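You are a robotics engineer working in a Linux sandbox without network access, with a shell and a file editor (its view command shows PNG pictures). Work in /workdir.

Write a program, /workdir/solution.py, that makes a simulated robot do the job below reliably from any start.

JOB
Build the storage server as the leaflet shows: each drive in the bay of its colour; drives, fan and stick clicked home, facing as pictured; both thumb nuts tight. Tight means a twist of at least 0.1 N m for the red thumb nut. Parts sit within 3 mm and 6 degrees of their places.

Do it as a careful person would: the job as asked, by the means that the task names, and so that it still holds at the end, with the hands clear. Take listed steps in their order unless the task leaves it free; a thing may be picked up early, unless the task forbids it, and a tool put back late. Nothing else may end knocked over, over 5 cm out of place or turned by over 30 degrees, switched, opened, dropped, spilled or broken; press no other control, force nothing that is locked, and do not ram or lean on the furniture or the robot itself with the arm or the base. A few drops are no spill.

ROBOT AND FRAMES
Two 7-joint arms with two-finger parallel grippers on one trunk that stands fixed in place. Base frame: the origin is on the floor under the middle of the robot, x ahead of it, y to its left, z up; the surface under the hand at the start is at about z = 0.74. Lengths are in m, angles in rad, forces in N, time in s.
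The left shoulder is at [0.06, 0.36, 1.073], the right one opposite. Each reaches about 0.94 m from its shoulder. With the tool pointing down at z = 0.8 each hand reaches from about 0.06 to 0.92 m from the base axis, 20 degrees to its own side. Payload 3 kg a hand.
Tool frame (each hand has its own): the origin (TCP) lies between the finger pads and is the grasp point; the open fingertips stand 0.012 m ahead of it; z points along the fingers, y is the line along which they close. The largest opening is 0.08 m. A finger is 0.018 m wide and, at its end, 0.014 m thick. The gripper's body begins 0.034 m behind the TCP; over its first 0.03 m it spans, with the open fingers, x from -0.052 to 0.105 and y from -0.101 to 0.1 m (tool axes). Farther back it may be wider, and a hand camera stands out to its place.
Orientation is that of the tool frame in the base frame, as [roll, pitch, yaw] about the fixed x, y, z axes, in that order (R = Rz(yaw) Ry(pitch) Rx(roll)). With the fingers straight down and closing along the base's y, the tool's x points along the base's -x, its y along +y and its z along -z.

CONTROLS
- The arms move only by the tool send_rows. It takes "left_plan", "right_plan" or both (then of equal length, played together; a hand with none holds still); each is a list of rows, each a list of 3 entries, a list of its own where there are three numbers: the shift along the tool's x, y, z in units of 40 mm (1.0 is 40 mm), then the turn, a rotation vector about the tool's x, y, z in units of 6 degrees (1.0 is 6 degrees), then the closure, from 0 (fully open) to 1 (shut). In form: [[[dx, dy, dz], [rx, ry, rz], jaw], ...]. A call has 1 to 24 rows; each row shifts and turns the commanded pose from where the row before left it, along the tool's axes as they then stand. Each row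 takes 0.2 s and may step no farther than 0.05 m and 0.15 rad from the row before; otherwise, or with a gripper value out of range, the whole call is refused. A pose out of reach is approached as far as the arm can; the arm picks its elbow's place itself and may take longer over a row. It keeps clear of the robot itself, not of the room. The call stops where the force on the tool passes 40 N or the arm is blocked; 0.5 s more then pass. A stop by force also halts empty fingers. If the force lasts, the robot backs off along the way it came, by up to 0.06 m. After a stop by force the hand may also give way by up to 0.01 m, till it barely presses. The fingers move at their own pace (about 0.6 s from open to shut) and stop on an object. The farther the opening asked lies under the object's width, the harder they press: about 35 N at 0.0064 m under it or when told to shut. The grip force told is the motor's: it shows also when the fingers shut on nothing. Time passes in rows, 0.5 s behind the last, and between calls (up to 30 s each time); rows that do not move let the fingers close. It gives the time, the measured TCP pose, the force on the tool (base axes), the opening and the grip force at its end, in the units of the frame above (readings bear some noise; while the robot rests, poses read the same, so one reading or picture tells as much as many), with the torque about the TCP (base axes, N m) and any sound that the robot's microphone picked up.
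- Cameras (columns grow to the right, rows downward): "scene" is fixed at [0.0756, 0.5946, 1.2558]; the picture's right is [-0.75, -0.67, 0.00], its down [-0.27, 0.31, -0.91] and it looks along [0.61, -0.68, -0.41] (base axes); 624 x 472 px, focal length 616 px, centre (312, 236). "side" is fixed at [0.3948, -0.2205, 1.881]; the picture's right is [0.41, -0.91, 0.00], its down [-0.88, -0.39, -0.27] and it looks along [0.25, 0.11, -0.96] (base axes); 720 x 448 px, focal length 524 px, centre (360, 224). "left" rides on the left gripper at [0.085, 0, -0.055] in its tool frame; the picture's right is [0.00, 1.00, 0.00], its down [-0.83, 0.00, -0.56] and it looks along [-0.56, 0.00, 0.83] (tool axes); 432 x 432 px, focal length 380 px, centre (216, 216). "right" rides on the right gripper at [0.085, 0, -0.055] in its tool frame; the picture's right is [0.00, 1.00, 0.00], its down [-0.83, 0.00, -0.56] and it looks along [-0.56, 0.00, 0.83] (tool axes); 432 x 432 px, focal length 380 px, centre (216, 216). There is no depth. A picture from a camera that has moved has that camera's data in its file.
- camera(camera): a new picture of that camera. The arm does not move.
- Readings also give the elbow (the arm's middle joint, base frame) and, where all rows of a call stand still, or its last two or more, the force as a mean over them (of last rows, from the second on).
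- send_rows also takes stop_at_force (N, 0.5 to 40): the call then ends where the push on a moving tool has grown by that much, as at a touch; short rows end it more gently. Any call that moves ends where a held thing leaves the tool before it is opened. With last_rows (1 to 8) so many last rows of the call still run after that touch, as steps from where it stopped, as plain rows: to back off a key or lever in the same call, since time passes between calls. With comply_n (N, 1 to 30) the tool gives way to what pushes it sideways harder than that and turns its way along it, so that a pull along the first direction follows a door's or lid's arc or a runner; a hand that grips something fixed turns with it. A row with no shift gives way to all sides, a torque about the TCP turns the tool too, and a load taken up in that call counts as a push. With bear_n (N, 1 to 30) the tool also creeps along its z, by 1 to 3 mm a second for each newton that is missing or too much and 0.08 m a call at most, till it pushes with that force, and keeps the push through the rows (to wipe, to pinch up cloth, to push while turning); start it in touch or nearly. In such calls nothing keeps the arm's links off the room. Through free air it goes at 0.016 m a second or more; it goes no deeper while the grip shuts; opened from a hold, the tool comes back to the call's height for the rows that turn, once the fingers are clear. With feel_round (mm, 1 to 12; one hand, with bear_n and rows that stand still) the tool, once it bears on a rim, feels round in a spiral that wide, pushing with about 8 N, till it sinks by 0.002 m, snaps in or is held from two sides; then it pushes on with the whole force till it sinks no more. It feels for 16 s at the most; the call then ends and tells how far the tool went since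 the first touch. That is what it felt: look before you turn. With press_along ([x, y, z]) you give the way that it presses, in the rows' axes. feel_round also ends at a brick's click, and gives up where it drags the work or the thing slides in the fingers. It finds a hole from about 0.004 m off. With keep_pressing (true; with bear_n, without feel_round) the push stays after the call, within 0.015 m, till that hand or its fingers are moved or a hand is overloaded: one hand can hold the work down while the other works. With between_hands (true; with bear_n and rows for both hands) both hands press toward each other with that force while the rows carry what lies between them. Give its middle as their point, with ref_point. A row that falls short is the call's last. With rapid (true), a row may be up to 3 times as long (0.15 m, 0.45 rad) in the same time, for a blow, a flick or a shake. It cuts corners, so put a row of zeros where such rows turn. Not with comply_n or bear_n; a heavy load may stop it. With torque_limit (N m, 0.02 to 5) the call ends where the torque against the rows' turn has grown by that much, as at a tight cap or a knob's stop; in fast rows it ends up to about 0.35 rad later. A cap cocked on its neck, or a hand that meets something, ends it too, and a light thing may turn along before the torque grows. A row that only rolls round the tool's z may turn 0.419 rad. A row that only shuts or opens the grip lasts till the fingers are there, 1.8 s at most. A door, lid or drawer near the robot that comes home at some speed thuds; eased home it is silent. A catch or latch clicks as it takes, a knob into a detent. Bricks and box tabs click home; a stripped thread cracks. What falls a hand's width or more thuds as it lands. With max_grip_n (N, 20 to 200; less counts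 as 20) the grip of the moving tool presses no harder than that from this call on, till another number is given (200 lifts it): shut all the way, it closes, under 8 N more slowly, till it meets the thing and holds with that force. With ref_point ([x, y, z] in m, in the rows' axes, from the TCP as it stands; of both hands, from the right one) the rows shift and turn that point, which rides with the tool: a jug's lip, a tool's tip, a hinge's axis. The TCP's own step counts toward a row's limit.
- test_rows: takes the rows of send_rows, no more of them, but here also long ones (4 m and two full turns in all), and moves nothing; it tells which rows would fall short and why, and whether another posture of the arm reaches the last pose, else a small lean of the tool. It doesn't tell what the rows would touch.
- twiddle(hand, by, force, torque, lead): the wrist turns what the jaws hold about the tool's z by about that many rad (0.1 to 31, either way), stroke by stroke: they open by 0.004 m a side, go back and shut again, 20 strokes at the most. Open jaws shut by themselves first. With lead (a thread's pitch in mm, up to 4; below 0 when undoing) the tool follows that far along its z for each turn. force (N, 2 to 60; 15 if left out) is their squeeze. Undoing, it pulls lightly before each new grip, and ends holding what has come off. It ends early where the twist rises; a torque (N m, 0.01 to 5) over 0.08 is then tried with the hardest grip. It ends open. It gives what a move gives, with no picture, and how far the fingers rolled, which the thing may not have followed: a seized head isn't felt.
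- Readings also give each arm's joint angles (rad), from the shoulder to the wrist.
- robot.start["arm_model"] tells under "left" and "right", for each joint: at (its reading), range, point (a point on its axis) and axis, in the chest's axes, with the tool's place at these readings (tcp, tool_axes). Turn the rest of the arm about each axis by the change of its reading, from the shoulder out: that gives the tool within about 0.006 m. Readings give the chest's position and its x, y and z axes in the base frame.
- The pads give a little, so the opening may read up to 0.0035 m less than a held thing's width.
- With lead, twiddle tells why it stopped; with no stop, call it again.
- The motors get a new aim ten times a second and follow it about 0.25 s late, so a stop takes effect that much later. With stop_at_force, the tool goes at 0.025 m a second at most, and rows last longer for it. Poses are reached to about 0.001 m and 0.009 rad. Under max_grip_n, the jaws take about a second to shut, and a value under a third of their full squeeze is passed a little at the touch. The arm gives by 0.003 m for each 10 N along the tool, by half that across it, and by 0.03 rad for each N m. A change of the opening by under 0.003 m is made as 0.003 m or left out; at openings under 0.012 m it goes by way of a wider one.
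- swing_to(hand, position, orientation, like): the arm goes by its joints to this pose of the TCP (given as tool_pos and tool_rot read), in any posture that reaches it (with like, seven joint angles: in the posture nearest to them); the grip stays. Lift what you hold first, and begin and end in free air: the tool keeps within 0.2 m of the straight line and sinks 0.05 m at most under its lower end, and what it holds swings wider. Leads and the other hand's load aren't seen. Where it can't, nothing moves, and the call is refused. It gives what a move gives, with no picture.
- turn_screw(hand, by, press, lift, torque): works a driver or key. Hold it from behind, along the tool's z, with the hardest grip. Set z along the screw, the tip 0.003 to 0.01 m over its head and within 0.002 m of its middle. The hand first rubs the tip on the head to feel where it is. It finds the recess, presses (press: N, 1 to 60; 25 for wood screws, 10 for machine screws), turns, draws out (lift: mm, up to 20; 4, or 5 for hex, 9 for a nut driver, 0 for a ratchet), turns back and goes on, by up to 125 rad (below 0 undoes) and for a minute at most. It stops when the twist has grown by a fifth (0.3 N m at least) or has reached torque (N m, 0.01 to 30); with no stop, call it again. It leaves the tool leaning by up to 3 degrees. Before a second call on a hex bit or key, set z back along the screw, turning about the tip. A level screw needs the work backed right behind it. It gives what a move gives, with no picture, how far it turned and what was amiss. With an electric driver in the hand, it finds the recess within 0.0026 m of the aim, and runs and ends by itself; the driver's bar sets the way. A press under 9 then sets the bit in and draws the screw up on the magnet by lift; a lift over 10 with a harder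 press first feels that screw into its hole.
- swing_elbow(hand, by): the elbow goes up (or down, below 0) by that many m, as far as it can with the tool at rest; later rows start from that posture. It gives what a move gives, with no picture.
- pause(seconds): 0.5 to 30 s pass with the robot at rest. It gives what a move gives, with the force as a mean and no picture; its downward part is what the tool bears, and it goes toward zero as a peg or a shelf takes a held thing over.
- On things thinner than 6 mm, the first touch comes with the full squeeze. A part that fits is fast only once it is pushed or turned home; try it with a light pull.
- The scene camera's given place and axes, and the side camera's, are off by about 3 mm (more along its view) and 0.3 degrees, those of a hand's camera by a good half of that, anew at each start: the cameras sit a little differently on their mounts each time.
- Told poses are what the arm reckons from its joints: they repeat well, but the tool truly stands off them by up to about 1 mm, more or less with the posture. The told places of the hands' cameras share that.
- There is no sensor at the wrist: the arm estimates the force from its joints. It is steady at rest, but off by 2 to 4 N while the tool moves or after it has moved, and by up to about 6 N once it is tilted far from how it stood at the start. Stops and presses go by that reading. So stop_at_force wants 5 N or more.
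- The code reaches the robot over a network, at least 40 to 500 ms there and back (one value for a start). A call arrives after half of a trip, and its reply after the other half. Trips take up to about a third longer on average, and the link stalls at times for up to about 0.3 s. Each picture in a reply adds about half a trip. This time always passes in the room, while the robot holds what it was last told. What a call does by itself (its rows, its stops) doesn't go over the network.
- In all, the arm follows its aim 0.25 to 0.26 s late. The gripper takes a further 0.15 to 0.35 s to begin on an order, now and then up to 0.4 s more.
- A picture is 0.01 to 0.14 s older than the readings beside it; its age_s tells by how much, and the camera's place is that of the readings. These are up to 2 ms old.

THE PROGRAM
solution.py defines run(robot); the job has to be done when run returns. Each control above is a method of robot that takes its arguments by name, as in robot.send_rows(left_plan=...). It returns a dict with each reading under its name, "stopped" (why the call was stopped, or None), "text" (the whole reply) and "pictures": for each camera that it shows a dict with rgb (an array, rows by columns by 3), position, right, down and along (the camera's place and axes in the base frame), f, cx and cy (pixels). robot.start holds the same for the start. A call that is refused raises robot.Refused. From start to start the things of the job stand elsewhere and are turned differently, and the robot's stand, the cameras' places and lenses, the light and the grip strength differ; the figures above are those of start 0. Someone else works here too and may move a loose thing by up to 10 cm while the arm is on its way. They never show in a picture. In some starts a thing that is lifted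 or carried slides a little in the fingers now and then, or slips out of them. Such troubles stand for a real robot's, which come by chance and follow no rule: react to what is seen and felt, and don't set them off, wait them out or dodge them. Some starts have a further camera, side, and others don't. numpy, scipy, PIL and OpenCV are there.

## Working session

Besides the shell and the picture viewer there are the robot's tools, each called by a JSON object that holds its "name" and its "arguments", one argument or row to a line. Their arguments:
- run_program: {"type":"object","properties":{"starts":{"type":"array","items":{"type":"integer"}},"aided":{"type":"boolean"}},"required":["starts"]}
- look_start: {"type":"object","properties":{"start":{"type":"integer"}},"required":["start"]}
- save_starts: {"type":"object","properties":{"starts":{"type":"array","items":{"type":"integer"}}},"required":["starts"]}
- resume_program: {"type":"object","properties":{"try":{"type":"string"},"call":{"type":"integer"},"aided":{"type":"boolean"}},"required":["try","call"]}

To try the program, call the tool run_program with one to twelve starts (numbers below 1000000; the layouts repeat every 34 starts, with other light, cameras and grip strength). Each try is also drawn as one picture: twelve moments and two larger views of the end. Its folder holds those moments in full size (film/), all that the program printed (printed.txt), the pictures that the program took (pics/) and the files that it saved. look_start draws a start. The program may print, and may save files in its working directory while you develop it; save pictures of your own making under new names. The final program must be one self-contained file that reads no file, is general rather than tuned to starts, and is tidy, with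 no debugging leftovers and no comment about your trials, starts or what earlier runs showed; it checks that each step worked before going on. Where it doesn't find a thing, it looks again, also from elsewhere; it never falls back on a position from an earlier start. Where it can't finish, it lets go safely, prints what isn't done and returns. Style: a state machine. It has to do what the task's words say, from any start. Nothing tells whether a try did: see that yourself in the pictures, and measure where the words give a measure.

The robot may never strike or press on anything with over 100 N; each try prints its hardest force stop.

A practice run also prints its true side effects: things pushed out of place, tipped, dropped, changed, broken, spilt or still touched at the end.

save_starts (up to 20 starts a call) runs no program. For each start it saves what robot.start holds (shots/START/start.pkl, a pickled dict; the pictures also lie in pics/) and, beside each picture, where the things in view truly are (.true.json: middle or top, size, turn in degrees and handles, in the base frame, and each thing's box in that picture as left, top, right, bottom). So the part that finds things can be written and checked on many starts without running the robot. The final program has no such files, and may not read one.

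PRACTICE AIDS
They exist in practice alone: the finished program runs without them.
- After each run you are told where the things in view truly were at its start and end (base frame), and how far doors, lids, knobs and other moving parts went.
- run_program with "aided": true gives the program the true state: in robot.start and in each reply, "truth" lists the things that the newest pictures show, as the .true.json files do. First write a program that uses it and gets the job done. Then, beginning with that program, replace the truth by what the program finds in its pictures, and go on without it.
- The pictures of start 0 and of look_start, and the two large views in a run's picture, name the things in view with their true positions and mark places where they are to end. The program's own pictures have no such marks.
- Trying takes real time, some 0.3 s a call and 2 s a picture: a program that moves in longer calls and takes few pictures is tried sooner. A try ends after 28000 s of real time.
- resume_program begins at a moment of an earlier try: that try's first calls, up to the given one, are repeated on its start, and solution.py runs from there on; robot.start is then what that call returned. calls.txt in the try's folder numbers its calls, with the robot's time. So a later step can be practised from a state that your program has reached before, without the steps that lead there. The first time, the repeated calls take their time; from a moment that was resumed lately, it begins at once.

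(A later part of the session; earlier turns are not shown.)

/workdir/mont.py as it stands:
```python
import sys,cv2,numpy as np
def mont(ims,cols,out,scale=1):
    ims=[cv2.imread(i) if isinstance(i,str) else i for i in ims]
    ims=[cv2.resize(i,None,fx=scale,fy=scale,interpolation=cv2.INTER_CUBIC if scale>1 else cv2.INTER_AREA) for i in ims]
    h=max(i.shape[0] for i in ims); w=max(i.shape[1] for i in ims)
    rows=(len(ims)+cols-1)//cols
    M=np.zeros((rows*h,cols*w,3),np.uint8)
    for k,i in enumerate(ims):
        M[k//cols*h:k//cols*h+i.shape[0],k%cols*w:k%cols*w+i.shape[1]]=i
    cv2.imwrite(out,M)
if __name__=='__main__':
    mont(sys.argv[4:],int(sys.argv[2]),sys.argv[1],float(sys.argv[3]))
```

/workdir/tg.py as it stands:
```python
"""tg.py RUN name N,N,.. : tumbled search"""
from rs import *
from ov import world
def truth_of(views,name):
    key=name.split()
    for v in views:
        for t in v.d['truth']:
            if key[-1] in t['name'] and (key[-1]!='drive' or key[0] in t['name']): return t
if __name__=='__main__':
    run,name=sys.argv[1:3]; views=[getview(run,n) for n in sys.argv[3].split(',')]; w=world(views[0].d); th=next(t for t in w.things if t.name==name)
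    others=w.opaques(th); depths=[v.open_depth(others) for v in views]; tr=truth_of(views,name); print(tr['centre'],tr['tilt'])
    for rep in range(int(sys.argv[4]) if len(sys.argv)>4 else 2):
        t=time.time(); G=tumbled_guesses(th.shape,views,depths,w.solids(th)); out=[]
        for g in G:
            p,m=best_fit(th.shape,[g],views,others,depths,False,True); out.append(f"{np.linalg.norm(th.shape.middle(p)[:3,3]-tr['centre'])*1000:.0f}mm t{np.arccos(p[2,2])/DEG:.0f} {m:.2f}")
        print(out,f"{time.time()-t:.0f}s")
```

```bash
cd /workdir && sed -n 1,290p src/g_job.py
```

```text
# ---------------------------------------------------------------- the job

class State(enum.Enum):
    (SURVEY, CHOOSE, SLIDE, DRAG, PICK, HAND_OVER, CARRY, SET_DOWN, INSERT, REGRIP,
     PRESS, TAMP, SCREW, CHECK, RECOVER, FINISH, DONE) = range(17)


class Step:
    """A place in the chassis, the things that may go there, and how they are made fast.

    The hand lets go short of the place where it would touch a neighbour. Over that goal lies the mouth of a slot
    that the thing is tucked into, and the thing may stand proud by so much before it is made fast. All are in mm."""

    def __init__(self, things, position, fastening, proud, any_way=False, short=0.0, mouth=0.0):
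        self.things, self.seat, self.fastening, self.any_way = things, shift(*np.multiply(position, MM)), fastening, any_way
        self.proud, self.short, self.mouth = proud * MM, short * MM, mouth * MM
        self.felt, self.done, self.misses, self.pushes = False, False, 0, 0

    def fits(self, grip):
        """A nut is screwed on with the hand along its axis."""
        return self.fastening is not State.SCREW or grip.straight


def leaflet_steps(world):
    lid_top = POST_TOP + LID_THICKNESS
    return [*(Step([drive], (x, 0, DECK), State.PRESS, 18) for drive, x in zip(world.drives, BAYS.values())),
            Step([world.fan], (FAN_X, 0, DECK), State.PRESS, 0, short=12, mouth=4),
            Step([world.filter], (FILTER_X, 0, DECK), State.TAMP, 12, mouth=18),
            *(Step(world.panels, (0, y, DECK), State.TAMP, 10, mouth=16) for y in (GROOVE_Y, -GROOVE_Y)),
            Step([world.lid], (0, 0, POST_TOP), None, 3, any_way=True),
            *(Step(world.nuts, (x, 0, lid_top), State.SCREW, 6.6, any_way=True) for x in (POST_X, -POST_X)),
            Step([world.stick], (*PORT, DECK), State.PRESS, 5)]


def station(x, y, lean, yaw=0):
    """The tool's pose from which its camera looks down on the bench."""
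    return shift(x, y, BENCH_Z + 0.56) @ turn(z=yaw * DEG) @ turn(y=-lean * DEG) @ frame(rotation=[[0, -1, 0], [-1, 0, 0], [0, 0, -1]]) @ inverse(CAMERA)


STATIONS = [[station(0.57, 0.3, 10), station(0.57, 0.04, 10), station(0.57, -0.2, 10), station(0.6, -0.42, 10, -15)],
            [station(0.78, -0.48, 0, -15), station(0.78, -0.25, 0), station(0.78, 0.0, 0), station(0.78, 0.27, 0)]]
NUT_TORQUE, NUT_PITCH = 0.2, 0.8
PATIENCE = 80
REPEAT_COST = 0.4


def moved(before, after):
    distance, angle = apart(before, after)
    return distance > 12 * MM or angle > 12 * DEG


class Build:
    """The state machine. Each state's method does its part and returns the next state."""

    def __init__(self, robot):
        self.link = Link(robot)
        self.world = World(self.link)
        self.planner = Planner(self.world)
        self.steps = leaflet_steps(self.world)
        self.step = self.thing = self.plan = self.tool = None
        self.aligned = False
        self.keep_out = Boxes()
        self.effort = self.surveys = 0

    def run(self):
        state = State.SURVEY
        while state is not State.DONE:
            self.effort += 1
            if self.effort > 2 * PATIENCE:
                state = State.FINISH
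            try:
                state = getattr(self, state.name.lower())()
            except Trouble as trouble:
                print(f"{state.name}: {trouble}")
                self.effort += 5
                state = State.RECOVER

    # ------------------------------------------------------------ moves

    def travel(self, arm, goal):
        if arm.wandered > (1.2 if self.world.load(arm) else 0.6):
            self.park(arm)
        self.go(arm, goal)

    def go(self, arm, goal):
        if sum(apart(arm.pose, goal)) > 5 * MM:
            stopped = arm.follow(self.planner.route(arm, goal))
            if stopped or moved(arm.pose, goal):
                raise Trouble(f"the {arm.side} hand did not arrive: {stopped}")

    def skim(self, arm, poses):
        """Follows a way close over the things. From where it leads down, a touch stops the hand."""
        summit = len(poses) - int(np.argmax([round(pose[2, 3], 4) for pose in poses[::-1]]))
        stopped = arm.follow(poses[:summit]) or arm.follow(poses[summit:], stop_at_force=12)
        self.feel_load(arm)
        if stopped:
            raise Trouble(f"the {arm.side} hand did not get through: {stopped}")

    def park(self, arm):
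        goal = shift(0.45, -0.5 * arm.chain.sign, BENCH_Z + 0.38) @ DOWN
        if moved(arm.pose, goal):
            self.go(arm, goal)
        if arm.wandered > 0.3:
            arm.straighten()

    def rise(self, arm):
        """Lifts the hand straight up over the things, gently at first."""
        top = above(arm.pose, self.planner.riding(arm))
        if top[2, 3] > arm.pose[2, 3] + 5 * MM:
            clear = raised(arm.pose, min(0.04, top[2, 3] - arm.pose[2, 3]))
            stopped = arm.follow(arm.chain.between(arm.pose, clear, 0.006) + arm.chain.between(clear, top, 0.02))
            self.feel_load(arm)
            if stopped and stopped != OUT_OF_REACH:
                raise Trouble(f"the {arm.side} hand could not rise: {stopped}")

    def descend(self, arm, goal, force=8, step=0.012):
        """Goes over the goal and down to it, stopping at a touch. Returns the height that is left."""
        over = raised(goal, arm.pose[2, 3] - goal[2, 3])
        arm.follow(arm.chain.between(arm.pose, over, 0.012) + [over] + arm.chain.between(over, goal, step), stop_at_force=force)
        self.feel_load(arm)
        return arm.pose[2, 3] - goal[2, 3]

    def come_down(self, arm, goal, force=8):
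        if self.descend(arm, goal, force) > 3 * MM:
            raise Trouble(f"the {arm.side} hand met something on its way down")

    def feel_load(self, arm):
        load = self.world.load(arm)
        if load and arm.empty:
            raise Trouble(f"the {load.name} slipped out")

    def reach_for(self, thing, arm, grip):
        """Brings the open hand down round the thing and shuts it. Returns False if the thing had moved."""
        world, planned = self.world, thing.pose
        grip.cost += REPEAT_COST
        self.park(world.other(arm))
        obstacles = world.solids(thing, world.bench, world.rack)
        openings = [min(grip.width + spare * MM, FULL_OPENING) for spare in (20, 12)]
        arm.opening = next((opening for opening in openings if opening > grip.release and not grip.roll
                            and arm.hand(opening).at(planned @ grip.approach).gap(obstacles) > 4 * MM), grip.release)
        self.travel(arm, above(planned @ grip.approach, arm.hand()))
        for lift in (0.04, 0.0):
            view = world.picture(arm)
            if view.frames(view.project((thing.pose @ grip.pose)[:3, 3])[0], 30):
                if not world.locate(thing, [view]) or moved(planned, thing.pose):
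                    self.rise(arm)
                    return False
            if grip.snug and not lift:
                self.straddle(thing, arm, thing.pose @ grip.pose)
            else:
                self.come_down(arm, raised(thing.pose @ grip.approach, lift), 10)
        self.take(thing, arm, grip)
        return True

    def straddle(self, thing, arm, tool):
        """Gets the jaws round a thing as wide as their opening.

        With the hand rolled a little, one finger feels the thing's top. The other, beside it, shoves it into line."""
        up = max(np.r_[thing.pose[:3, :3].T, -thing.pose[:3, :3].T], key=lambda axis: axis[2])
        obstacles = self.world.solids(thing, self.world.bench)
        side = max((1, -1), key=lambda side: thing.solid.at(shift(*0.004 * up - 0.012 * side * tool[:3, 1])).gap(obstacles))
        across = side * tool[:3, 1]
        tip = min(place(tool, [(x, side * FULL_OPENING / 2, FINGERTIP) for x in (-9 * MM, 9 * MM)]), key=lambda point: point @ up)
        depth = ((thing.solid.corners() - tip) @ up).max() / MM

        def pose(out, under, roll=1.5):
            return shift(*tip + (out * across + (depth - under) * up) * MM) @ turn(*roll * DEG * np.cross(up, across)) @ shift(*-tip) @ tool

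        def under():
            return depth - (place(arm.pose @ inverse(tool), tip) - tip) @ up / MM

        self.come_down(arm, pose(2.5, -4))
        self.descend(arm, pose(2.5, 7), 5, 1 * MM)
        touch = under()
        for start, end in ((2.5, -4), (-4, -6), (-6, -8), (-8, -10)):
            arm.creep([pose(start, touch - 1), pose(end, touch - 1), pose(end - 0.5, touch + 1), pose(end - 0.5, depth, 0)], 34)
            if under() > touch + 4:
                return
        raise Trouble(f"the jaws did not get round the {thing.name}")

    def tuck(self, thing, goal, step):
        """Lowers a long thing into its slot. The far corner goes in first and finds the slot's end, then the rest swings down."""
        arm, tool, mouth = thing.carrier, inverse(thing.local), step.mouth
        half = thing.shape.solid.half[0] * [1, 1, 0]
        corner = -np.sign(tool[:3, 3]) * half * (half == half.max())
        along, across = unit(corner), unit(np.cross(UP, corner))
        tilt = 6 * MM / half.max()

        def pose(inside, height, tilt, aside=0):
            return goal @ shift(*corner + (aside * across - inside * along) * MM + height * UP) @ turn(*tilt * across) @ shift(*-corner) @ tool

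        slack = 1.5 * (step.misses % 3)
        sway, beyond = 0.012 * half.max() / MM + slack / 3, 0.03 * half.max() / MM + slack
        path = [pose(4 + slack, mouth + under * MM, tilt, side * sway) for under, side in ((3, 0), (0, 0), (-1.5, 1), (-3, -1), (-5, 1), (-9, 0))]
        arm.creep(path + [pose(-beyond, mouth - 9 * MM, tilt), pose(-beyond, max(mouth - 10 * MM, 0), 0)], 20)

    def take(self, thing, arm, grip):
        arm.set_opening(max(grip.width - 8 * MM, 0))
        if not -min(4 * MM, 0.6 * grip.width) < arm.gap - grip.width < 2.5 * MM + 0.012 * abs(grip.roll):
            arm.set_opening(min(max(arm.gap, grip.width) + 10 * MM, FULL_OPENING))
            raise Trouble(f"the {arm.side} hand missed the {thing.name}")
        arm.width = grip.width
        miss = (inverse(arm.pose) @ thing.pose @ grip.approach)[:3, 3] * [1, 0, 1]
        thing.carrier, thing.local, thing.play = arm, shift(*miss) @ inverse(grip.pose), 1.0

    def let_go(self, arm):
        thing = self.world.load(arm)
        thing.put(thing.pose)
        arm.set_opening(loose(arm.width))

    def over_top(self, thing, arm, grip, height):
        """Brings the shut fingertips this high over the thing's top."""
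        self.park(self.world.other(arm))
        arm.opening = 0.0
        self.travel(arm, above(thing.pose @ grip.pose, arm.hand()))
        self.descend(arm, raised(thing.pose @ grip.pose, height))

    def over_seated(self, thing):
        """Gets ready to press on a thing in the chassis. Returns the arm and its pose in touch with the seated thing."""
        self.step.pushes += 1
        holds = self.planner.holds(thing, raised(thing.pose, 2 * MM), self.planner.every_hold(thing.presses))
        if not holds:
            raise Trouble(f"no way to press the {thing.name}")
        _, arm, grip = holds[0]
        self.over_top(thing, arm, grip, self.step.short + 6 * MM)
        return arm, thing.pose @ grip.pose

    def seat(self, thing):
        """Takes the thing to be in the place of this step, whichever way round it was put there."""
        seats = [self.world.chassis.pose @ self.step.seat @ spin for spin in thing.alike]
        thing.put(min(seats, key=lambda seat: sum(apart(seat, thing.pose))), self.world.chassis)

    def arrange(self, thing, step):
        """Plans how the thing gets to the step's place or, with no step, out of the way. Returns the state that begins it."""
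        planner, arm = self.planner, thing.carrier
        self.thing, self.step = thing, step
        goals = [thing.origin] if self.effort > PATIENCE else []
        if step:
            spins = thing.alike if step.any_way or thing.fallen and thing is self.world.stick else thing.alike[:1]
            goals = [raised(self.world.chassis.pose @ step.seat @ spin, step.short) for spin in spins]

        def carry(starts):
            return planner.carry(thing, starts, goals, step and step.fits, self.keep_out)

        self.plan = carry([held(thing)] if arm else planner.grasps(thing))
        if self.plan:
            return State.PICK if not arm else State.HAND_OVER if self.plan.second else State.CARRY
        if arm:
            raise Trouble(f"no way to move the {thing.name}")
        self.plan = planner.haul(thing, carry)
        return State.DRAG

    # ------------------------------------------------------------ states

    def survey(self):
        """Looks over the bench, and again from other places while something is missing."""
        world, views = self.world, []
        aside = (0, 0.05, -0.05)[self.surveys % 3]
        self.surveys += 1
        for stations in STATIONS:
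            for pose in stations:
                arm = world.arms[int(pose[1, 3] < -0.1)]
                self.park(world.other(arm))
                arm.opening = 0.05 if arm.camera_offset is None else FULL_OPENING
                self.travel(arm, shift(0, aside, -abs(aside)) @ pose)
                views.append(world.picture(arm))
            missing = [thing.name for thing in world.things if thing.lost and not world.locate(thing, views)]
            if not missing:
                return State.CHOOSE
        raise Trouble(f"not found: {', '.join(missing)}")

    def choose(self):
        """Decides what is to be moved next."""
        world, planner = self.world, self.planner
        if any(map(world.load, world.arms)):
            return self.arrange(self.thing, self.step if self.effort <= PATIENCE else None)
        if self.effort > PATIENCE:
            return State.FINISH
        if any(thing.lost for thing in world.things):
            return State.SURVEY
        distance, angle = apart(world.chassis.pose, planner.stand())
        if not self.aligned and distance < 15 * MM and angle < 5 * DEG:
            self.aligned, self.effort = True, 0
        if not self.aligned:
            self.plan, blockers, swept = planner.slide_path()
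            self.keep_out = Boxes.joined([SERVER.at(planner.stand()), swept])
            return self.arrange(blockers[0], None) if blockers else State.SLIDE
        self.keep_out = SERVER.at(world.chassis.pose)
```

```bash
cd /workdir && sed -n 291,530p src/g_job.py; cat src/z_dev.py
```

```text
        for nut in () if world.lid.carrier else planner.stranded(self.keep_out):
            with contextlib.suppress(Trouble):
                return self.arrange(nut, None)
        step = next((step for step in self.steps if not step.done), None)
        if step is None:
            return State.FINISH
        seat = world.chassis.pose @ step.seat
        return self.arrange(min((thing for thing in step.things if thing.carrier is None), key=lambda thing: apart(thing.pose, seat)[0]), step)

    def drag(self):
        """Slides a thing that can't be gripped where it lies to a better place, under the shut fingertips."""
        (_, arm, grip), way = self.plan
        self.over_top(self.thing, arm, grip, 6 * MM)
        self.descend(arm, raised(arm.pose, -0.014), 6, 1.5 * MM)
        pressing = raised(arm.pose, -3 * MM)
        arm.follow([pressing, *arm.chain.between(pressing, shift(*way) @ pressing, 5 * MM)], stop_at_force=25)
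        self.rise(arm)
        self.world.locate(self.thing, [self.world.picture(arm)])
        return State.CHOOSE

    def slide(self):
        """Slides the chassis toward its stand, holding it by a bay and taking some of its weight."""
        chassis = self.world.chassis
        (_, arm, grip), poses = self.planner.slide_hold(self.plan)
        if self.reach_for(chassis, arm, grip):
            steps = [inverse(a @ grip.pose) @ b @ grip.pose for a, b in zip(poses, poses[1:])]
            stopped = arm.follow(list(itertools.accumulate(steps, np.matmul, initial=raised(arm.pose, 4 * MM))))
            self.let_go(arm)
            self.rise(arm)
            self.world.locate(chassis, [self.world.picture(arm)])
            if stopped:
                raise Trouble(f"the chassis stuck: {stopped}")
        return State.CHOOSE

    def pick(self):
        """Takes the thing and tries it with a light pull. One that holds fast in its place has clicked or is on its thread."""
        thing, step, (_, arm, grip) = self.thing, self.step, self.plan.first
        if not self.reach_for(thing, arm, grip):
            return State.CHOOSE
        thing.origin, start = thing.pose, arm.pose
        in_place = step and step.fastening in (State.PRESS, State.SCREW) and apart(thing.pose, self.world.chassis.pose @ step.seat)[0] < 6 * MM
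        fast = arm.creep([raised(start, LIFT)], 9 if in_place else 25)
        self.feel_load(arm)
        if thing.fallen and thing in self.world.panels:
            return self.missed()
        if not fast:
            return State.HAND_OVER if self.plan.second else State.CARRY
        self.descend(arm, start)
        if in_place and step.fastening is State.SCREW:
            return State.SCREW
        self.let_go(arm)
        self.rise(arm)
        if not in_place:
            raise Trouble(f"the {thing.name} is stuck")
        step.felt = True
        self.seat(thing)
        return State.CHECK

    def hand_over(self):
        world, thing = self.world, self.thing
        giver, (_, taker, grip) = thing.carrier, self.plan.second
        self.rise(giver)
        self.travel(giver, self.plan.meeting @ inverse(thing.local))
        world.gauge(thing, [world.picture(giver)])
        taker.opening = min(grip.width + 12 * MM, FULL_OPENING)
        self.travel(taker, thing.pose @ grip.pose @ shift(z=-0.06))
        view = world.picture(taker)
        seen, _ = fit(thing.shape, thing.pose, [view], Boxes(), thing.shape.middle(thing.pose), [2 * MM] * 3 + [1 * DEG] * 3)
        if taker.follow(taker.chain.between(taker.pose, seen @ grip.pose @ shift(z=-0.04), 0.012)
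                        + [seen @ grip.pose @ shift(z=z) for z in np.linspace(-0.04, 0, 5)], stop_at_force=8):
            raise Trouble("the hands met at the handover")
        thing.put(seen, giver)
        self.take(thing, taker, grip)
        giver.set_opening(loose(giver.width))
        giver.follow([giver.pose @ shift(z=-back) for back in np.r_[np.arange(0.003, 0.025, 0.003), 0.04, 0.06, 0.08]])
        self.feel_load(taker)
        world.gauge(thing, [world.picture(taker)])
        self.park(giver)
        return State.CHOOSE

    def carry(self):
        """Brings the thing just over its goal and measures both. Small things, which would roll away if they fell, go low."""
        world, thing, step = self.world, self.thing, self.plan.final and self.step
        arm, chassis, goal = thing.carrier, world.chassis, self.plan.goal
        seat, planned, entry = inverse(chassis.pose) @ goal, goal @ inverse(thing.local), self.planner.entry(thing, goal)
        self.park(world.other(arm))
        low = thing.small and lowest(thing.solid) < SAFE_Z - 0.01 and self.planner.low_route(arm, raised(planned, max(entry, LIFT)))
        if low:
            self.skim(arm, low + [raised(planned, entry)])
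        else:
            self.rise(arm)
            self.travel(arm, above(planned, self.planner.riding(arm)))
        for near in (True,) if low else (False, True):
            views = [world.picture(arm)]
            self.feel_load(arm)
            world.gauge(thing, views)
            if step and thing is not world.lid:
                world.refine(chassis, views)
                goal = chassis.pose @ seat
            self.tool = goal @ inverse(thing.local)
            if moved(planned, self.tool):
                self.rise(arm)
                return State.CHOOSE
            if not near and self.descend(arm, raised(self.tool, entry)) > 3 * MM:
                return self.missed()
        return State.INSERT if step else State.SET_DOWN

    def missed(self):
        """The held thing met something too early."""
        if self.step:
            self.step.misses += 1
            if self.thing in self.world.panels:
                return State.REGRIP
        raise Trouble(f"the {self.thing.name} did not reach its place")

    def set_down(self):
        arm = self.thing.carrier
        self.descend(arm, raised(self.tool, -3 * MM), 9, 2 * MM)
        self.let_go(arm)
        self.rise(arm)
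        self.world.locate(self.thing, [self.world.picture(arm)])
        return State.CHOOSE

    def insert(self):
        """Lowers the thing into its place, feeling for the opening if it has to."""
        thing, step, arm, tool = self.thing, self.step, self.thing.carrier, self.tool
        self.link.clicked, step.pushes = False, 0
        if step.mouth:
            self.tuck(thing, tool @ thing.local, step)
        left = self.descend(arm, raised(tool, -3 * MM), 9, 2 * MM) - 3 * MM
        if left > step.proud and not step.mouth:
            arm.send([np.eye(4)] * 2, bear_n=8, feel_round=5, press_along=(-UP @ arm.pose[:3, :3]).tolist())
            self.feel_load(arm)
            left = arm.pose[2, 3] - tool[2, 3]
        if left > step.proud:
            return self.missed()
        if step.fastening is State.SCREW:
            return State.SCREW
        if step.fastening is State.PRESS and not step.short and not self.link.clicked:
            self.descend(arm, raised(tool, -10 * MM), 34, 1 * MM)
        step.felt = self.link.clicked if step.fastening is State.PRESS else step.fastening is None
        self.let_go(arm)
        self.seat(thing)
        self.rise(arm)
        return State.CHECK if step.felt else step.fastening

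    def regrip(self):
        """Stands a panel, which may have slid in the fingers unseen, on the deck beside its groove and takes it anew."""
        thing, arm, grip = self.thing, self.thing.carrier, self.plan.first.grip
        self.effort += 5
        self.rise(arm)
        stand = self.plan.goal @ shift(y=9 * MM * np.sign(self.step.seat[1, 3]))
        self.descend(arm, raised(stand @ grip.pose, 0.03))
        self.descend(arm, raised(stand @ grip.pose, -4 * MM), 14, 2 * MM)
        self.let_go(arm)
        thing.put(stand)
        self.descend(arm, stand @ grip.pose)
        self.take(thing, arm, grip)
        self.rise(arm)
        return State.CHOOSE

    def press(self):
        """Presses the thing down with the shut fingertips, ever more firmly, until it snaps home."""
        arm, goal = self.over_seated(self.thing)
        for force, pace in ((34, 1 * MM), (40, 2 * MM)):
            if not self.link.clicked:
                self.descend(arm, raised(goal, -16 * MM), force, pace)
        self.step.felt = self.link.clicked
        self.rise(arm)
        return State.CHECK

    def tamp(self):
        """Presses lightly on the thing's top and feels that it is where it should be."""
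        arm, goal = self.over_seated(self.thing)
        self.step.felt = abs(self.descend(arm, raised(goal, -6 * MM), 14, 1.5 * MM) - 6 * MM) < 2.5 * MM
        self.rise(arm)
        return State.CHECK

    def screw(self):
        """Runs the nut down its stud until the twist rises."""
        arm = self.thing.carrier
        self.seat(self.thing)
        arm.exact, arm.opening = None, 0.03
        for _ in range(6):
            why = self.link.call("twiddle", hand=arm.side, by=20, force=15, torque=NUT_TORQUE, lead=NUT_PITCH)["text"].partition("stopped:")[2]
            if why:
                break
        self.step.felt = "torque asked" in why
        self.rise(arm)
        return State.CHECK

    def check(self):
        """The step is done if the thing was felt to go home and isn't seen elsewhere. Else it is pressed again, or counts as loose."""
        world, thing, step = self.world, self.thing, self.step
        seat, arm = thing.pose, min(world.arms, key=lambda arm: apart(arm.pose, thing.pose)[0])
        thing.fallen, thing.origin = not step.felt, seat
        seen = thing not in world.panels and world.locate(thing, [world.picture(arm)])
        in_place = not seen or apart(seat, thing.pose)[0] < step.short + 9 * MM and thing.pose[2, 2] > np.cos(7 * DEG)
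        if in_place and (step.felt or step.fastening in (State.PRESS, State.TAMP) and step.pushes < 2):
            thing.put(seat, world.chassis)
            if not step.felt:
                return step.fastening
            step.done, self.effort = True, 0
            return State.CHOOSE
        thing.carrier, thing.local, step.felt = None, thing.pose, False
        raise Trouble(f"the {thing.name} is not home")

    def recover(self):
        """Frees the hands. A thing that slipped out has to be found again."""
        world = self.world
        for arm in world.arms:
            load = world.load(arm)
            if load and (arm.empty or load is world.chassis):
                self.let_go(arm)
                load.lost, load.fallen = True, load is not world.chassis
            self.rise(arm)
        return State.CHECK if self.step and not self.step.done and self.thing.carrier is world.chassis else State.CHOOSE

    def finish(self):
        """Sets down whatever is still held, clears the hands and tells what is left undone."""
        for arm in self.world.arms:
            with contextlib.suppress(Trouble):
                if self.world.load(arm):
                    self.descend(arm, raised(arm.pose, BENCH_Z - lowest(self.planner.riding(arm).at(arm.pose))))
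                    self.let_go(arm)
                self.rise(arm)
                self.park(arm)
        undone = [step.things[0].name for step in self.steps if not step.done]
        print(f"Not done: {', '.join(undone)}" if undone else "The server is built.")
        return State.DONE


def run(robot):
    Build(robot).run()


# ================================================================ development hooks (not part of the final program)
import pickle, time, re, traceback
np.set_printoptions(precision=1, suppress=True, linewidth=200)
_log = None
_B = None
_n = [0]; _n0 = [0]; _t0 = time.time()
def log(*a):
    _log.write(' '.join(map(str, a)) + '\n'); _log.flush()
def _p(T):
    return f"({T[0,3]*1000:.1f},{T[1,3]*1000:.1f},{(T[2,3]-BENCH_Z)*1000:.1f} h{heading(T)/DEG:.1f} l{np.arccos(np.clip(abs(T[2,2]),0,1))/DEG:.1f})"
def _d(A, B):
    s = untwist(inverse(A) @ B); return f"{s[:3]*1000}{s[3:]/DEG}"
_call = Link.call
def _c(self, control, **k):
    if _n[0] - _n0[0] > CAP or time.time() - _t0 > 7000: raise RuntimeError('development cap')
    r = _call(self, control, **k); _n[0] += 1
    side = k.get('hand') or k.get('camera') or ('left' if 'left_plan' in k else 'right')
    extra = ' | '.join(l for l in r['text'].split('\n') if l.strip() and 'mean force' not in l and 'stops so far' not in l and not re.match(r'(t|left_\w+|right_\w+|\w+ angles|chest \w+|truth|\w+ joints allow.*?):', l))
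    if control != 'camera':
        opt = {a: b for a, b in k.items() if 'plan' not in a and a != 'hand'}
        n = len(k.get(side + '_plan', ()))
        P = np.array(r[side + '_tool_pos']) * 1000 - [0, 0, 740]
        log(f"   #{_n[0]} t{r['t']:.0f} {side[0]} {control if control!='send_rows' else n} {opt or ''} p{P} F{np.array(r[side+'_force'])} gap{r[side+'_finger_gap']*1000:.1f}/{r[side+'_finger_force']:.0f}", extra[:400])
    else:
        self.pic = r['pictures'][side]
    if 'truth' in r: self.truth = r['truth']
    return r
Link.call = _c
_pic = World.picture
def _picture(self, arm):
    v = _pic(self, arm); v.n = _n[0]
    pickle.dump(dict(pic=self.link.pic, camera=v.camera, blockers=(v.blockers.centre, v.blockers.axes, v.blockers.half), tool=arm.pose, side=arm.side, gap=arm.gap,
                     things=[(t.name, t.pose, t.lost) for t in self.things], truth=getattr(self.link, 'truth', None)), open(f'v{_n[0]:03d}.pkl', 'wb'))
    log(f"   #{_n[0]} picture {arm.side}")
    return v
World.picture = _picture
_bf = best_fit
def best_fit(shape, guesses, *a, **k):
    p, m = _bf(shape, guesses, *a, **k); _marks.append(round(m, 2)); return p, m
_marks = []
def _wrap(name):
    f = getattr(World, name)
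    def g(self, thing, views, *a, **k):
        before = thing.pose; _marks.clear(); t = time.time(); r = f(self, thing, views, *a, **k)
        log(f"      {name} {thing.name} {r if isinstance(r,bool) else round(r,2)} {_marks or ''} {_p(thing.pose)} d{_d(before, thing.pose) if apart(before,thing.pose)[0]<0.3 else ''} {time.time()-t:.1f}s")
        return r
    setattr(World, name, g)
for _name in ('locate', 'refine', 'gauge'): _wrap(_name)
def _state(s):
    f = getattr(Build, s)
    def g(self):
        log(f"{s.upper()} {self.thing.name if self.thing and s not in ('choose','survey','slide') else ''}"); t = time.time()
        if STOP and STOP(self, s): return State.DONE
        if s == 'choose':
            pickle.dump(dict(things=[(t.local, t.lost, None if t.carrier is None else getattr(t.carrier, 'side', 'chassis')) for t in self.world.things],
                             fallen=[(t.fallen, t.origin) for t in self.world.things], done=[x.done for x in self.steps], aligned=self.aligned, arms=[(a.camera_offset, a.opening, a.width) for a in self.world.arms],
                             model=self.link.readings['arm_model'], readings={k: v for k, v in self.link.readings.items() if k not in ('pictures','truth')}, thing=self.thing and self.world.things.index(self.thing)), open(f's{_n[0]:03d}.pkl', 'wb'))
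        try: r = f(self)
        except Trouble as e:
            log('TROUBLE', e); raise
        if s == 'choose' and r in (State.PICK, State.CARRY, State.HAND_OVER):
            c = self.plan
            log(f"   plan {self.thing.name} {'seat' if c.final else 'relay'} {c.first.arm.side} cost{c.first.cost:.2f} tool{_p(self.thing.pose@c.first.grip.pose)} goal{c.goal is not None and _p(c.goal)}", f"via {_p(c.meeting)} tool{_p(c.meeting@c.second.grip.pose)}" if c.second else '', f'{time.time()-t:.1f}s')
        return r
    setattr(Build, s, g)
for _s in State:
    if hasattr(Build, _s.name.lower()): _state(_s.name.lower())
def run(robot):
    global _log, _B
    _log = open('log.txt', 'w'); t = time.time()
    saved = pickle.loads(RESUME) if RESUME else None
    if saved and 'arm_model' not in robot.start: robot.start['arm_model'] = saved['model']
    _B = b = Build(robot)
    if saved:
        _n0[0] = _n[0] = saved['n']; w = b.world
        for th, (local, lost, car) in zip(w.things, saved['things']):
            th.gripped, th.local, th.lost, th.carrier = local, local, lost, {None: None, 'chassis': w.chassis, 'left': w.arms[0], 'right': w.arms[1]}[car]
        for th, f in zip(w.things, saved.get('fallen', ())): th.fallen, th.origin = f
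        for x, d in zip(b.steps, saved['done']): x.done = d
        for a, (o, op, wd) in zip(w.arms, saved['arms']): a.camera_offset, a.opening, a.width = o, op, wd
        b.aligned = saved['aligned']; b.thing = None if saved['thing'] is None else w.things[saved['thing']]
        _sv = Build.survey
        def once(self):
            Build.survey = _sv; return State.CHOOSE
        Build.survey = once
    try: b.run()
    except Exception:
        log(traceback.format_exc()); print(traceback.format_exc()[-600:])
    log(f"END done={sum(x.done for x in b.steps)} real {time.time()-t:.0f}s cpu {time.process_time():.0f}s sim {b.link.readings['t']:.0f}s")
```

```bash
cd /workdir && cat src/d_shapes.py; cat rs.py ov.py mk.py; cat h3.py
```

```text
# ---------------------------------------------------------------- the things

def finger_shape(opening):
    """The edges of both fingers that the hand's own camera sees."""
    lines = [((9, 1.5, 9.2), (9, 14, 9.2)), ((9, 9.3, -6.1), (9, 9.3, 9.2)), ((9, 14.35, -6.1), (9, 14.35, 9.2)),
             ((9, 0, -6.1), (9, 9, -6.1)), ((9, 8.2, -6.1), (-8.4, 8.2, -6.1)), ((-8.4, 0, -6.1), (-8.4, 8, -6.1)),
             ((9, -0.1, -6.1), (9, -0.1, 0.5)), ((9, -0.1, -6.1), (2.5, -0.1, -6.1)),
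             ((-8.4, -0.1, -6.1), (-2.5, -0.1, -6.1)), ((9, 16.2, -7), (10, 22.6, -18))]
    shape = Shape()
    for ends, sign in itertools.product(lines, (-1, 1)):
        shape.line(*(np.add(ends, [0, opening / 2 / MM, 0]) * [1, sign, 1]), (0.7, 0, -0.7), "any")
    return shape


DECK = 28
BAYS = {"blue": 48, "green": 16, "yellow": -16, "red": -48}
GROOVE_Y, FAN_X, FILTER_X, POST_X, PORT = 53, 87, -85, 117, (85, -79)
POST_TOP, STUD_TOP, LID_THICKNESS = 132.5, 144, 3
CHASSIS_BASE = Boxes.spanning([(-129, 129), (-93, 65), (0, DECK)])
SERVER = Boxes.spanning([[(-129, 129), (-58, 58), (0, 150)], [(-45, 45), (-8, 8), (150, 161)]])


def chassis_shape():
    shape = Shape("green")
    shape.box((-130, 130), (-94.2, 65.9), (0, DECK), "light", trim=9)
    for colour, x in BAYS.items():
        shape.pocket(x, 0, (11.1, 38.6), (DECK, 62), 3.3, colour, colour)
    for sign in (-1, 1):
        shape.pocket(0, sign * GROOVE_Y, (103.4, 4.8), (DECK, 44), 2.2, "dark", "dark")
        shape.cylinder(sign * POST_X, 0, (DECK, POST_TOP), 5.4, "light")
        shape.cylinder(sign * POST_X, 0, (POST_TOP, STUD_TOP), 2.4, "light")
    shape.pocket(FAN_X, 0, (15.9, 43.5), (DECK, 44), 3, "dark", "any")
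    shape.pocket(FILTER_X, 0, (6.3, 43.5), (DECK, 46), 2.6, "dark", "dark")
    shape.pocket(*PORT, (9.4, 5.65), (DECK, 37), 3.1, "any", "any")
    return shape


def drive_shape(colour):
    """The body with its connector, its tape, its label and its board."""
    shape = Shape(colour, 0.7 * DEG)
    shape.box((-7.5, 7.5), (-35, 35), (10, 100), "light")
    shape.spots = shape.spots[(shape.spots[:, 3] > -0.5) | (shape.spots[:, 2] > 52 * MM)]
    shape.box((-5.8, 5.8), (-34.5, 34.5), (0, 10), "any")
    shape.box((-7.7, 7.7), (-35.2, -5.3), (86, 100.2), colour)
    shape.face([(0, 7.7), (-29, 29), (30, 82)], 0, 1, "any")
    shape.face([(-7.7, 0), (-30, 30), (11, 50)], 0, -1, "any")
    return shape


def fan_shape():
    shape = Shape("dark", 3 * DEG)
    shape.box((-12.5, 12.5), (-40, 40), (0, 80), "dark")
    shape.spots = shape.spots[shape.spots[:, 3] < 0.5]
    shape.add_spots(np.array([(12.5, y * a, 40 + z * b) for y, z in ((38, 29), (29, 38), (31, 31))
                              for a, b in itertools.product((-1, 1), repeat=2)]), (1, 0, 0), "dark")
    shape.disc((12.8, 0, 40), 13.9, "light", axis=0)
    shape.disc((-12.8, 0, 40), 13.9, "dark", axis=0, sign=-1)
    for x, y, z in itertools.product((-1, 1), repeat=3):
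        shape.disc((12.8 * x, 35.6 * y, 40 + 35.6 * z), 3, "any", axis=0, sign=x)
    return shape


def blade_match(pose, views, others):
    """How well the fan's seven blades stand as they should in this pose. They alone tell which edge is its top."""
    radius, angle = (grid.ravel() for grid in np.meshgrid(np.arange(18, 36) * MM, np.arange(84) * 2 * np.pi / 84))
    points = place(pose, np.c_[np.full(len(angle), 6 * MM), radius * np.cos(angle), 0.04 + radius * np.sin(angle)])
    facing = [view for view in views if unit(view.eye - points[0]) @ pose[:3, 0] > 0.7 and view.shows(points[::5], pose[:3, 0], others).all()]
    return sum(np.mean(np.log(sample(view.root, view.project(points)[0]).mean(1)) * np.cos(7 * angle - 40 * DEG)) for view in facing)


def filter_shape():
    shape = Shape("orange", 1 * DEG)
    shape.box((-3, 3), (-40, 40), (0, 96), "orange")
    shape.spots = shape.spots[np.abs(shape.spots[:, 3]) < 0.5]
    for sign in (-1, 1):
        shape.face([(-3, 3), (-33.7, 33.7), (7, 79)], 0, sign, "dark")
        shape.add_spots(np.array([(3 * sign, y, 88) for y in (-30, -10, 10, 30)]), (sign, 0, 0), "orange")
    return shape


def panel_shape():
    shape = Shape(lean=1.2 * DEG)
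    shape.box((-100, 100), (-1.5, 1.5), (0, 102), "any", clear=True)
    return shape


def lid_shape():
    shape = Shape("grey")
    shape.box((-129, 129), (-58, 58), (0, LID_THICKNESS), "grey")
    shape.box((-45, 45), (-8, 8), (16, 28), "light", bevel=1.7)
    for sign in (-1, 1):
        shape.box(sorted((33 * sign, 45 * sign)), (-8, 8), (LID_THICKNESS, 16), "light")
        shape.disc((POST_X * sign, 0, LID_THICKNESS), 2.8, "any")
        for y in (24, 32, 40, 48):
            shape.face([(-80, 80), (sign * y - 1.5, sign * y + 1.5), (0, LID_THICKNESS + 0.1)], 2, 1, "any")
    return shape


def nut_shape():
    shape = Shape("red")
    shape.cylinder(0, 0, (0, 13.2), 8.58, "red")
    shape.block(((-7, 7), (-7, 7), (13.2, 15)), None)
    shape.disc((0, 0, 15), 7.15, "red")
    shape.disc((0, 0, 0), 2.6, "any", sign=-1)
    for angle in np.arange(0, 360, 30) * DEG:
        outward = np.array([np.cos(angle), np.sin(angle), 0])
        shape.add_spots(8.8 * outward + np.outer([3, 10.5], UP), outward, "red")
    return shape


def hole_match(pose, views, others):
    """How well a nut's ends look as they should in this pose: the open one dark in its middle, the capped one plain."""
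    circle = np.array([[np.cos(angle), np.sin(angle), 0] for angle in np.arange(8) * np.pi / 4])
    match = 0.0
    for view, (z, sign) in itertools.product(views, ((0, -1), (15, 1))):
        points, normal = place(pose, (np.r_[circle, 5 * circle] + z * UP) * MM), sign * pose[:3, 2]
        if unit(view.eye - points[0]) @ normal > 0.3 and view.shows(points, normal, others).all():
            light = sample(view.root, view.project(points)[0])[:, 0]
            match += sign * (light[:8].min() / np.median(light[8:]) - 0.9)
    return match


def stick_shape():
    shape = Shape("purple", 1.5 * DEG)
    shape.box((-9, 9), (-4.5, 4.5), (12, 42), "purple", bevel=1.7)
    shape.box((-6, 6), (-2.25, 2.25), (0, 12), "any")
    return shape


PANEL_SLOTS = (-24.4, 24.4)


def rack_shape():
    shape = Shape()
    shape.box((-100, 95), (-50, 171), (0, 4), "light")
    for x in (-70.5, -23.5, 23.5, 70.5):
        shape.pocket(x, 0, (11.1, 38.6), (4, 24), 2.8, "any", "any")
    shape.pocket(-10.5, 115, (6.5, 43.5), (4, 22), 2.8, "any", "any")
    shape.pocket(54.5, 115, (15.9, 43.5), (4, 16), 2.8, "any", "any")
    shape.pocket(-70.5, 100, (9.4, 5.65), (4, 12), 2.8, "any", "any")
    return shape


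def panel_rack_shape():
    shape = Shape()
    shape.box((-120.3, 120.3), (-50, 50), (0, 3), "light")
    for y in PANEL_SLOTS:
        shape.pocket(0, y, (103.8, 4.9), (3, 20), 3.2, "any", "any")
    return shape


def leaflet_shape():
    """The leaning face, with its bottom edge along x, and the room behind it."""
    shape = Shape()
    depth, height = 170, 265
    normal = unit(np.array([0, -height, depth]))
    shape.quad([(-210, 0, 3), (210, 0, 3), (210, depth, height), (-210, depth, height)], normal, "beige")
    shape.add_spots(np.linspace((-200, 8, 17), (200, 8, 17), 20), UP, "beige")
    lean = turn(x=-np.arctan2(depth, height))
    shape.solid = shape.opaque = Boxes.spanning([(-210, 210), (0.5, 120), (-60, np.hypot(depth, height))]).at(lean)
    return shape


BENCH_HALF_WIDTH, BENCH_DEPTH = 520, 600


def bench_shape():
    """The top, with its near edge along x."""
    shape = Shape()
    shape.face([(-BENCH_HALF_WIDTH, BENCH_HALF_WIDTH), (0, BENCH_DEPTH), (0, 0)], 2, 1, "any")
    shape.edges, shape.spots = shape.edges[shape.edges[:, 1] < 0.4], shape.spots[shape.spots[:, 1] < 0.25]
    shape.solid = Boxes.spanning([(-BENCH_HALF_WIDTH, BENCH_HALF_WIDTH), (0, BENCH_DEPTH), (-60, 0)])
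    return shape


BEYOND_BENCH = Boxes.spanning([[(-1500, 1500), (-900, 3), (-1, 8)], [(BENCH_HALF_WIDTH, 1500), (-900, 900), (-1, 30)],
                               [(-1500, -BENCH_HALF_WIDTH), (-900, 900), (-1, 30)]])
"""restore a Build offline from sNNN.pkl"""
from dev import *
from ov import getview
class R:
    class Refused(Exception): pass
def restore(run,n,start=0):
    s=load(glob.glob(f'runs/{run}*/s{n:03d}.pkl')[0]); r=R(); r.start=s.get('readings') or load(f'shots/{start}/start.pkl')
    b=Build(r); w=b.world
    for th,(local,lost,car) in zip(w.things,s['things']):
        th.gripped,th.local,th.lost,th.carrier=local,local,lost,{None:None,'chassis':w.chassis,'left':w.arms[0],'right':w.arms[1]}[car]
    for th,f in zip(w.things,s.get('fallen',())): th.fallen,th.origin=f
    for x,d in zip(b.steps,s['done']): x.done=d
    for a,(o,op,wd) in zip(w.arms,s['arms']): a.camera_offset,a.opening,a.width=o,op,wd
    b.aligned=s['aligned']; b.thing=None if s['thing'] is None else w.things[s['thing']]
    return b
def P(T): return f"({T[0,3]*1000:.1f},{T[1,3]*1000:.1f},{(T[2,3]-BENCH_Z)*1000:.1f} h{heading(T)/DEG:.1f} l{np.arccos(np.clip(abs(T[2,2]),0,1))/DEG:.1f})"
"""ov.py RUN N[,N..] name [scale] : overlay of the believed pose after that picture"""
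from dev import *
def getview(run,n):
    d=load(f'runs/{run}/v{int(n):03d}.pkl'); v=View(d['pic'],d['camera'],Boxes(*d['blockers'])); v.rgb=d['pic']['rgb']; v.d=d; return v
class _R:
    class Refused(Exception): pass
def world(d):
    r=_R(); r.start=load('shots/0/start.pkl'); w=World(Link(r))
    for t,(n,p,l) in zip(w.things,d['things']): t.local,t.lost=p,l
    return w
if __name__=='__main__':
    ims=[]
    for n in sys.argv[2].split(','):
        v=getview(sys.argv[1],n); w=world(v.d)
        names=sys.argv[3].split(',') if len(sys.argv)>3 else []
        items=[(t.shape,t.pose) for t in w.things if not t.lost and any(k in t.name for k in names)]
        ims.append(overlay(v,items,float(sys.argv[4]) if len(sys.argv)>4 else 2))
    mont(ims,min(len(ims),int(sys.argv[5]) if len(sys.argv)>5 else 2),"tmp/a.png")
"""mk.py [final] [stop=EXPR] [resume=DIR:N] [hook=FILE]"""
import sys,glob,pickle
a=dict(x.split('=',1) if '=' in x else (x,1) for x in sys.argv[1:])
src=''.join(open(f).read() for f in sorted(glob.glob('/workdir/src/[a-y]_*.py')))
if 'final' not in a:
    src+=open('/workdir/src/z_dev.py').read()
    src+=f"STOP = {'lambda b, s: '+a['stop'] if 'stop' in a else None}\n"
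    src+=f"CAP = {a.get('cap',800)}\n"
    r=None
    if 'resume' in a:
        d,n=a['resume'].split(':'); r=pickle.load(open(f'/workdir/runs/{d}/s{int(n):03d}.pkl','rb')); r['n']=int(n)
        r=pickle.dumps(r)
    src+=f"RESUME = {r!r}\n"
    if 'hook' in a: src+=open(a['hook']).read()
compile(src,'s','exec'); open('/workdir/solution.py','w').write(src); print(len(src.split('\n')),'lines')

def tr(name):
    return [(np.round(np.array(t['centre'])*1000-[0,0,740]).astype(int).tolist(),t['yaw'],t.get('tilt')) for t in _B.link.truth if name in t['name']]
_H=itertools.cycle([0.012,0.05,0.1,0.15]); _drop=[None]; _gone=[]; _count=[0]
def _choose(self):
    w=self.world
    log('CHOOSE', tr('nut'))
    if any(map(w.load,w.arms)): return self.arrange(self.thing,None)
    nuts=sorted([n for n in w.nuts if n not in _gone],key=lambda n:(not n.fallen,n.pose[0,3]))
    if not nuts: return State.DONE
    nut=nuts[0]
    if self.effort>45:
        log('GIVEUP'); _gone.append(nut); nut.put(shift(3,3,0)); self.effort=0; return State.CHOOSE
    if nut.lost: return State.SURVEY
    if any(t.lost for t in w.things): return State.SURVEY
    _drop[0]=None
    if nut.pose[2,2]>0.9:
        if _count[0]>=5: return State.DONE
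        _drop[0]=0
    r=self.arrange(nut,None)
    if r is State.PICK: c=self.plan; log(f"   plan {c.first.arm.side} from{_p(nut.pose)} up{nut.pose[2,2]:.2f} tool{_p(nut.pose@c.first.grip.pose)} goal{_p(c.goal)} up{c.goal[2,2]:.2f} tool{_p(c.goal@c.first.grip.pose)}")
    return r
_sd=Build.set_down
def _set_down(self):
    if _drop[0] is None: return _sd(self)
    h=next(_H); _count[0]+=1; self.effort=0
    arm=self.thing.carrier; a=RANDOM.uniform(0,6.28)+_n[0]
    g=raised(self.tool,h)@turn(x=0.3*np.cos(a),y=0.3*np.sin(a))
    arm.follow(arm.chain.between(arm.pose,raised(self.tool,h),0.02)+arm.chain.between(raised(self.tool,h),g,0.02))
    log('DROP',h,_p(self.thing.pose))
    arm.set_opening(0.024); self.link.call('pause',seconds=2); arm.follow([raised(arm.pose,0.03)]); arm.set_opening(0.009)
    raise Trouble('dropped')
Build.choose=_choose; Build.set_down=_set_down
```

```bash
cd /workdir && python mk.py && (timeout 500 python tg.py 037_start1025 "green drive" 76,78,83,85 2 & timeout 500 python tg.py 037_start1023 "blue drive" 99,101,106,108 2; wait)
```

```text
2190 lines
[0.617, -0.014, 0.808] 116
['79mm t59 0.39', '75mm t73 0.29', '77mm t79 0.38', '83mm t50 0.28', '118mm t174 0.42'] 10s
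['75mm t83 0.29', '95mm t85 0.23', '79mm t66 0.37', '81mm t69 0.25', '91mm t74 0.23'] 9s
[0.718, 0.09, 0.794] 99
['217mm t51 0.30', '217mm t38 0.38', '231mm t163 0.27', '251mm t164 0.27', '219mm t74 0.28'] 10s
['244mm t160 0.35', '244mm t161 0.29', '232mm t158 0.31', '195mm t66 0.23', '228mm t68 0.33'] 9s
```

```bash
cd /workdir && cat dev.py | head -60; python ov.py 037_start1025 76,78,83,85,87,89 "" 1.3 3 && cp tmp/a.png tmp/b.png && python ov.py 037_start1023 99,101,106,108,110,116 "" 1.3 3
```

```text
"""offline helpers"""
import glob,pickle,sys,time,json
_src=''.join(open(f).read() for f in sorted(glob.glob('/workdir/src/[a-y]_*.py')))
exec(compile(_src,'all','exec'))
np.set_printoptions(precision=2,suppress=True,linewidth=180)
def load(f): return pickle.load(open(f,'rb'))
def toolof(p):
    return frame(p['position'],np.transpose([p['right'],p['down'],p['along']]))@inverse(CAMERA)
def mkview(p,offset=(0,0,0),gap=0.08):
    T=toolof(p)
    v=View(p,T@shift(*offset)@CAMERA,finger_boxes(gap).grown(0.002).at(T)); v.rgb=p['rgb']; v.tool=T
    return v
def overlay(v,items,scale=2,gamma=0.7,others=None):
    im=cv2.resize(np.ascontiguousarray(v.rgb[:,:,::-1]),None,fx=scale,fy=scale,interpolation=cv2.INTER_CUBIC)
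    im=(255*(im/255.)**gamma).astype(np.uint8)
    allb=Boxes.joined([s.opaque.at(p) for s,p in items]+([others] if others is not None else []))
    for shape,pose in items:
        e=shape.edges
        P=place(pose,e[:,:3]);T=e[:,3:6]@pose[:3,:3].T;N=e[:,6:9]@pose[:3,:3].T
        te=unit(v.eye-P);N=np.where(e[:,10:]>0,te,N);P=P+e[:,10:]*unit(np.cross(T,te))
        sh=v.shows(P,N,allb)
        a=v.project(P[sh])[0];b=unit(v.project(P[sh]+MM*T[sh])[0]-a)
        for p,t in zip(a,b):
            q=(p+0.5)*scale-0.5
            cv2.line(im,tuple(np.rint((q-2*t)*16).astype(int)),tuple(np.rint((q+2*t)*16).astype(int)),(255,0,255),1,cv2.LINE_AA,4)
    return im
from mont import mont
def crop(rgb,x0,y0,x1,y1,s=5,gamma=0.6):
    im=cv2.resize(np.ascontiguousarray(rgb[y0:y1,x0:x1,::-1]),None,fx=s,fy=s,interpolation=cv2.INTER_CUBIC); return (255*(im/255.)**gamma).astype(np.uint8)
import re
_m=re.search(r'def edge_evidence.*?\n    return .*?\n',_src,re.S).group(0)
exec(re.sub(r'\n    return .*\n','\n    return locals()\n',_m).replace('def edge_evidence','def evidence_locals'))
def silh(shape,pose,view):
    e=shape.edges; P=place(pose,e[:,:3]); T=e[:,3:6]@pose[:3,:3].T
    return P+e[:,10:]*unit(np.cross(T,unit(view.eye-P)))
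def bundle(make,par,free,obs,poses,sig,iters=12,psig=3.0,verbose=True,start=3.0):
    """obs: list of (view,key,arg,others); object pose = poses[key] (about own frame, sig[key]) ; shape=make(par,arg).
    key may be a tuple of keys -> product of poses"""
    par=dict(par); par0=dict(par); keys=list(poses); d={k:np.zeros(6) for k in keys}; n=len(free)+6*len(keys)
    def P(ks,dd):
        T=np.eye(4)
        for k in ks: T=T@poses[k]@twist(dd[k]*sig[k])
        return T
    for it in range(iters):
        s2=max(1.0,start*0.7**it)**2*1.2
        H=np.zeros((n,n)); b=np.zeros(n); tot=0;cnt=0;rms=[]
        cache={}
        for v,ks,arg,others in obs:
            if arg not in cache: cache[arg]=[make(par,arg)]+[make({**par,f:par[f]+0.01},arg) for f in free]
            sh=cache[arg]; T=P(ks,d)
            L=evidence_locals(sh[0],T,v,others,T,np.zeros(6))
            shown=L['shown']; out=L['outward']
            if not shown.any(): continue
            pl=np.take_along_axis(L['places'],L['best'],1); w=np.take_along_axis(L['weights'],L['best'],1)
            pull=w*np.exp(-pl**2/s2); pull*=pull/(pull.sum(1,keepdims=True)+1e-9)
            W=pull.sum(1); r=(pull*pl).sum(1)/(W+1e-9)
            J=np.zeros((len(W),n)); base=L['pixels']
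            for i,s in enumerate(sh[1:]):
                if len(s.edges)==len(sh[0].edges): J[:,i]=((v.project(silh(s,T,v)[shown])[0]-base)*out).sum(1)/0.01
            for k in ks:
```

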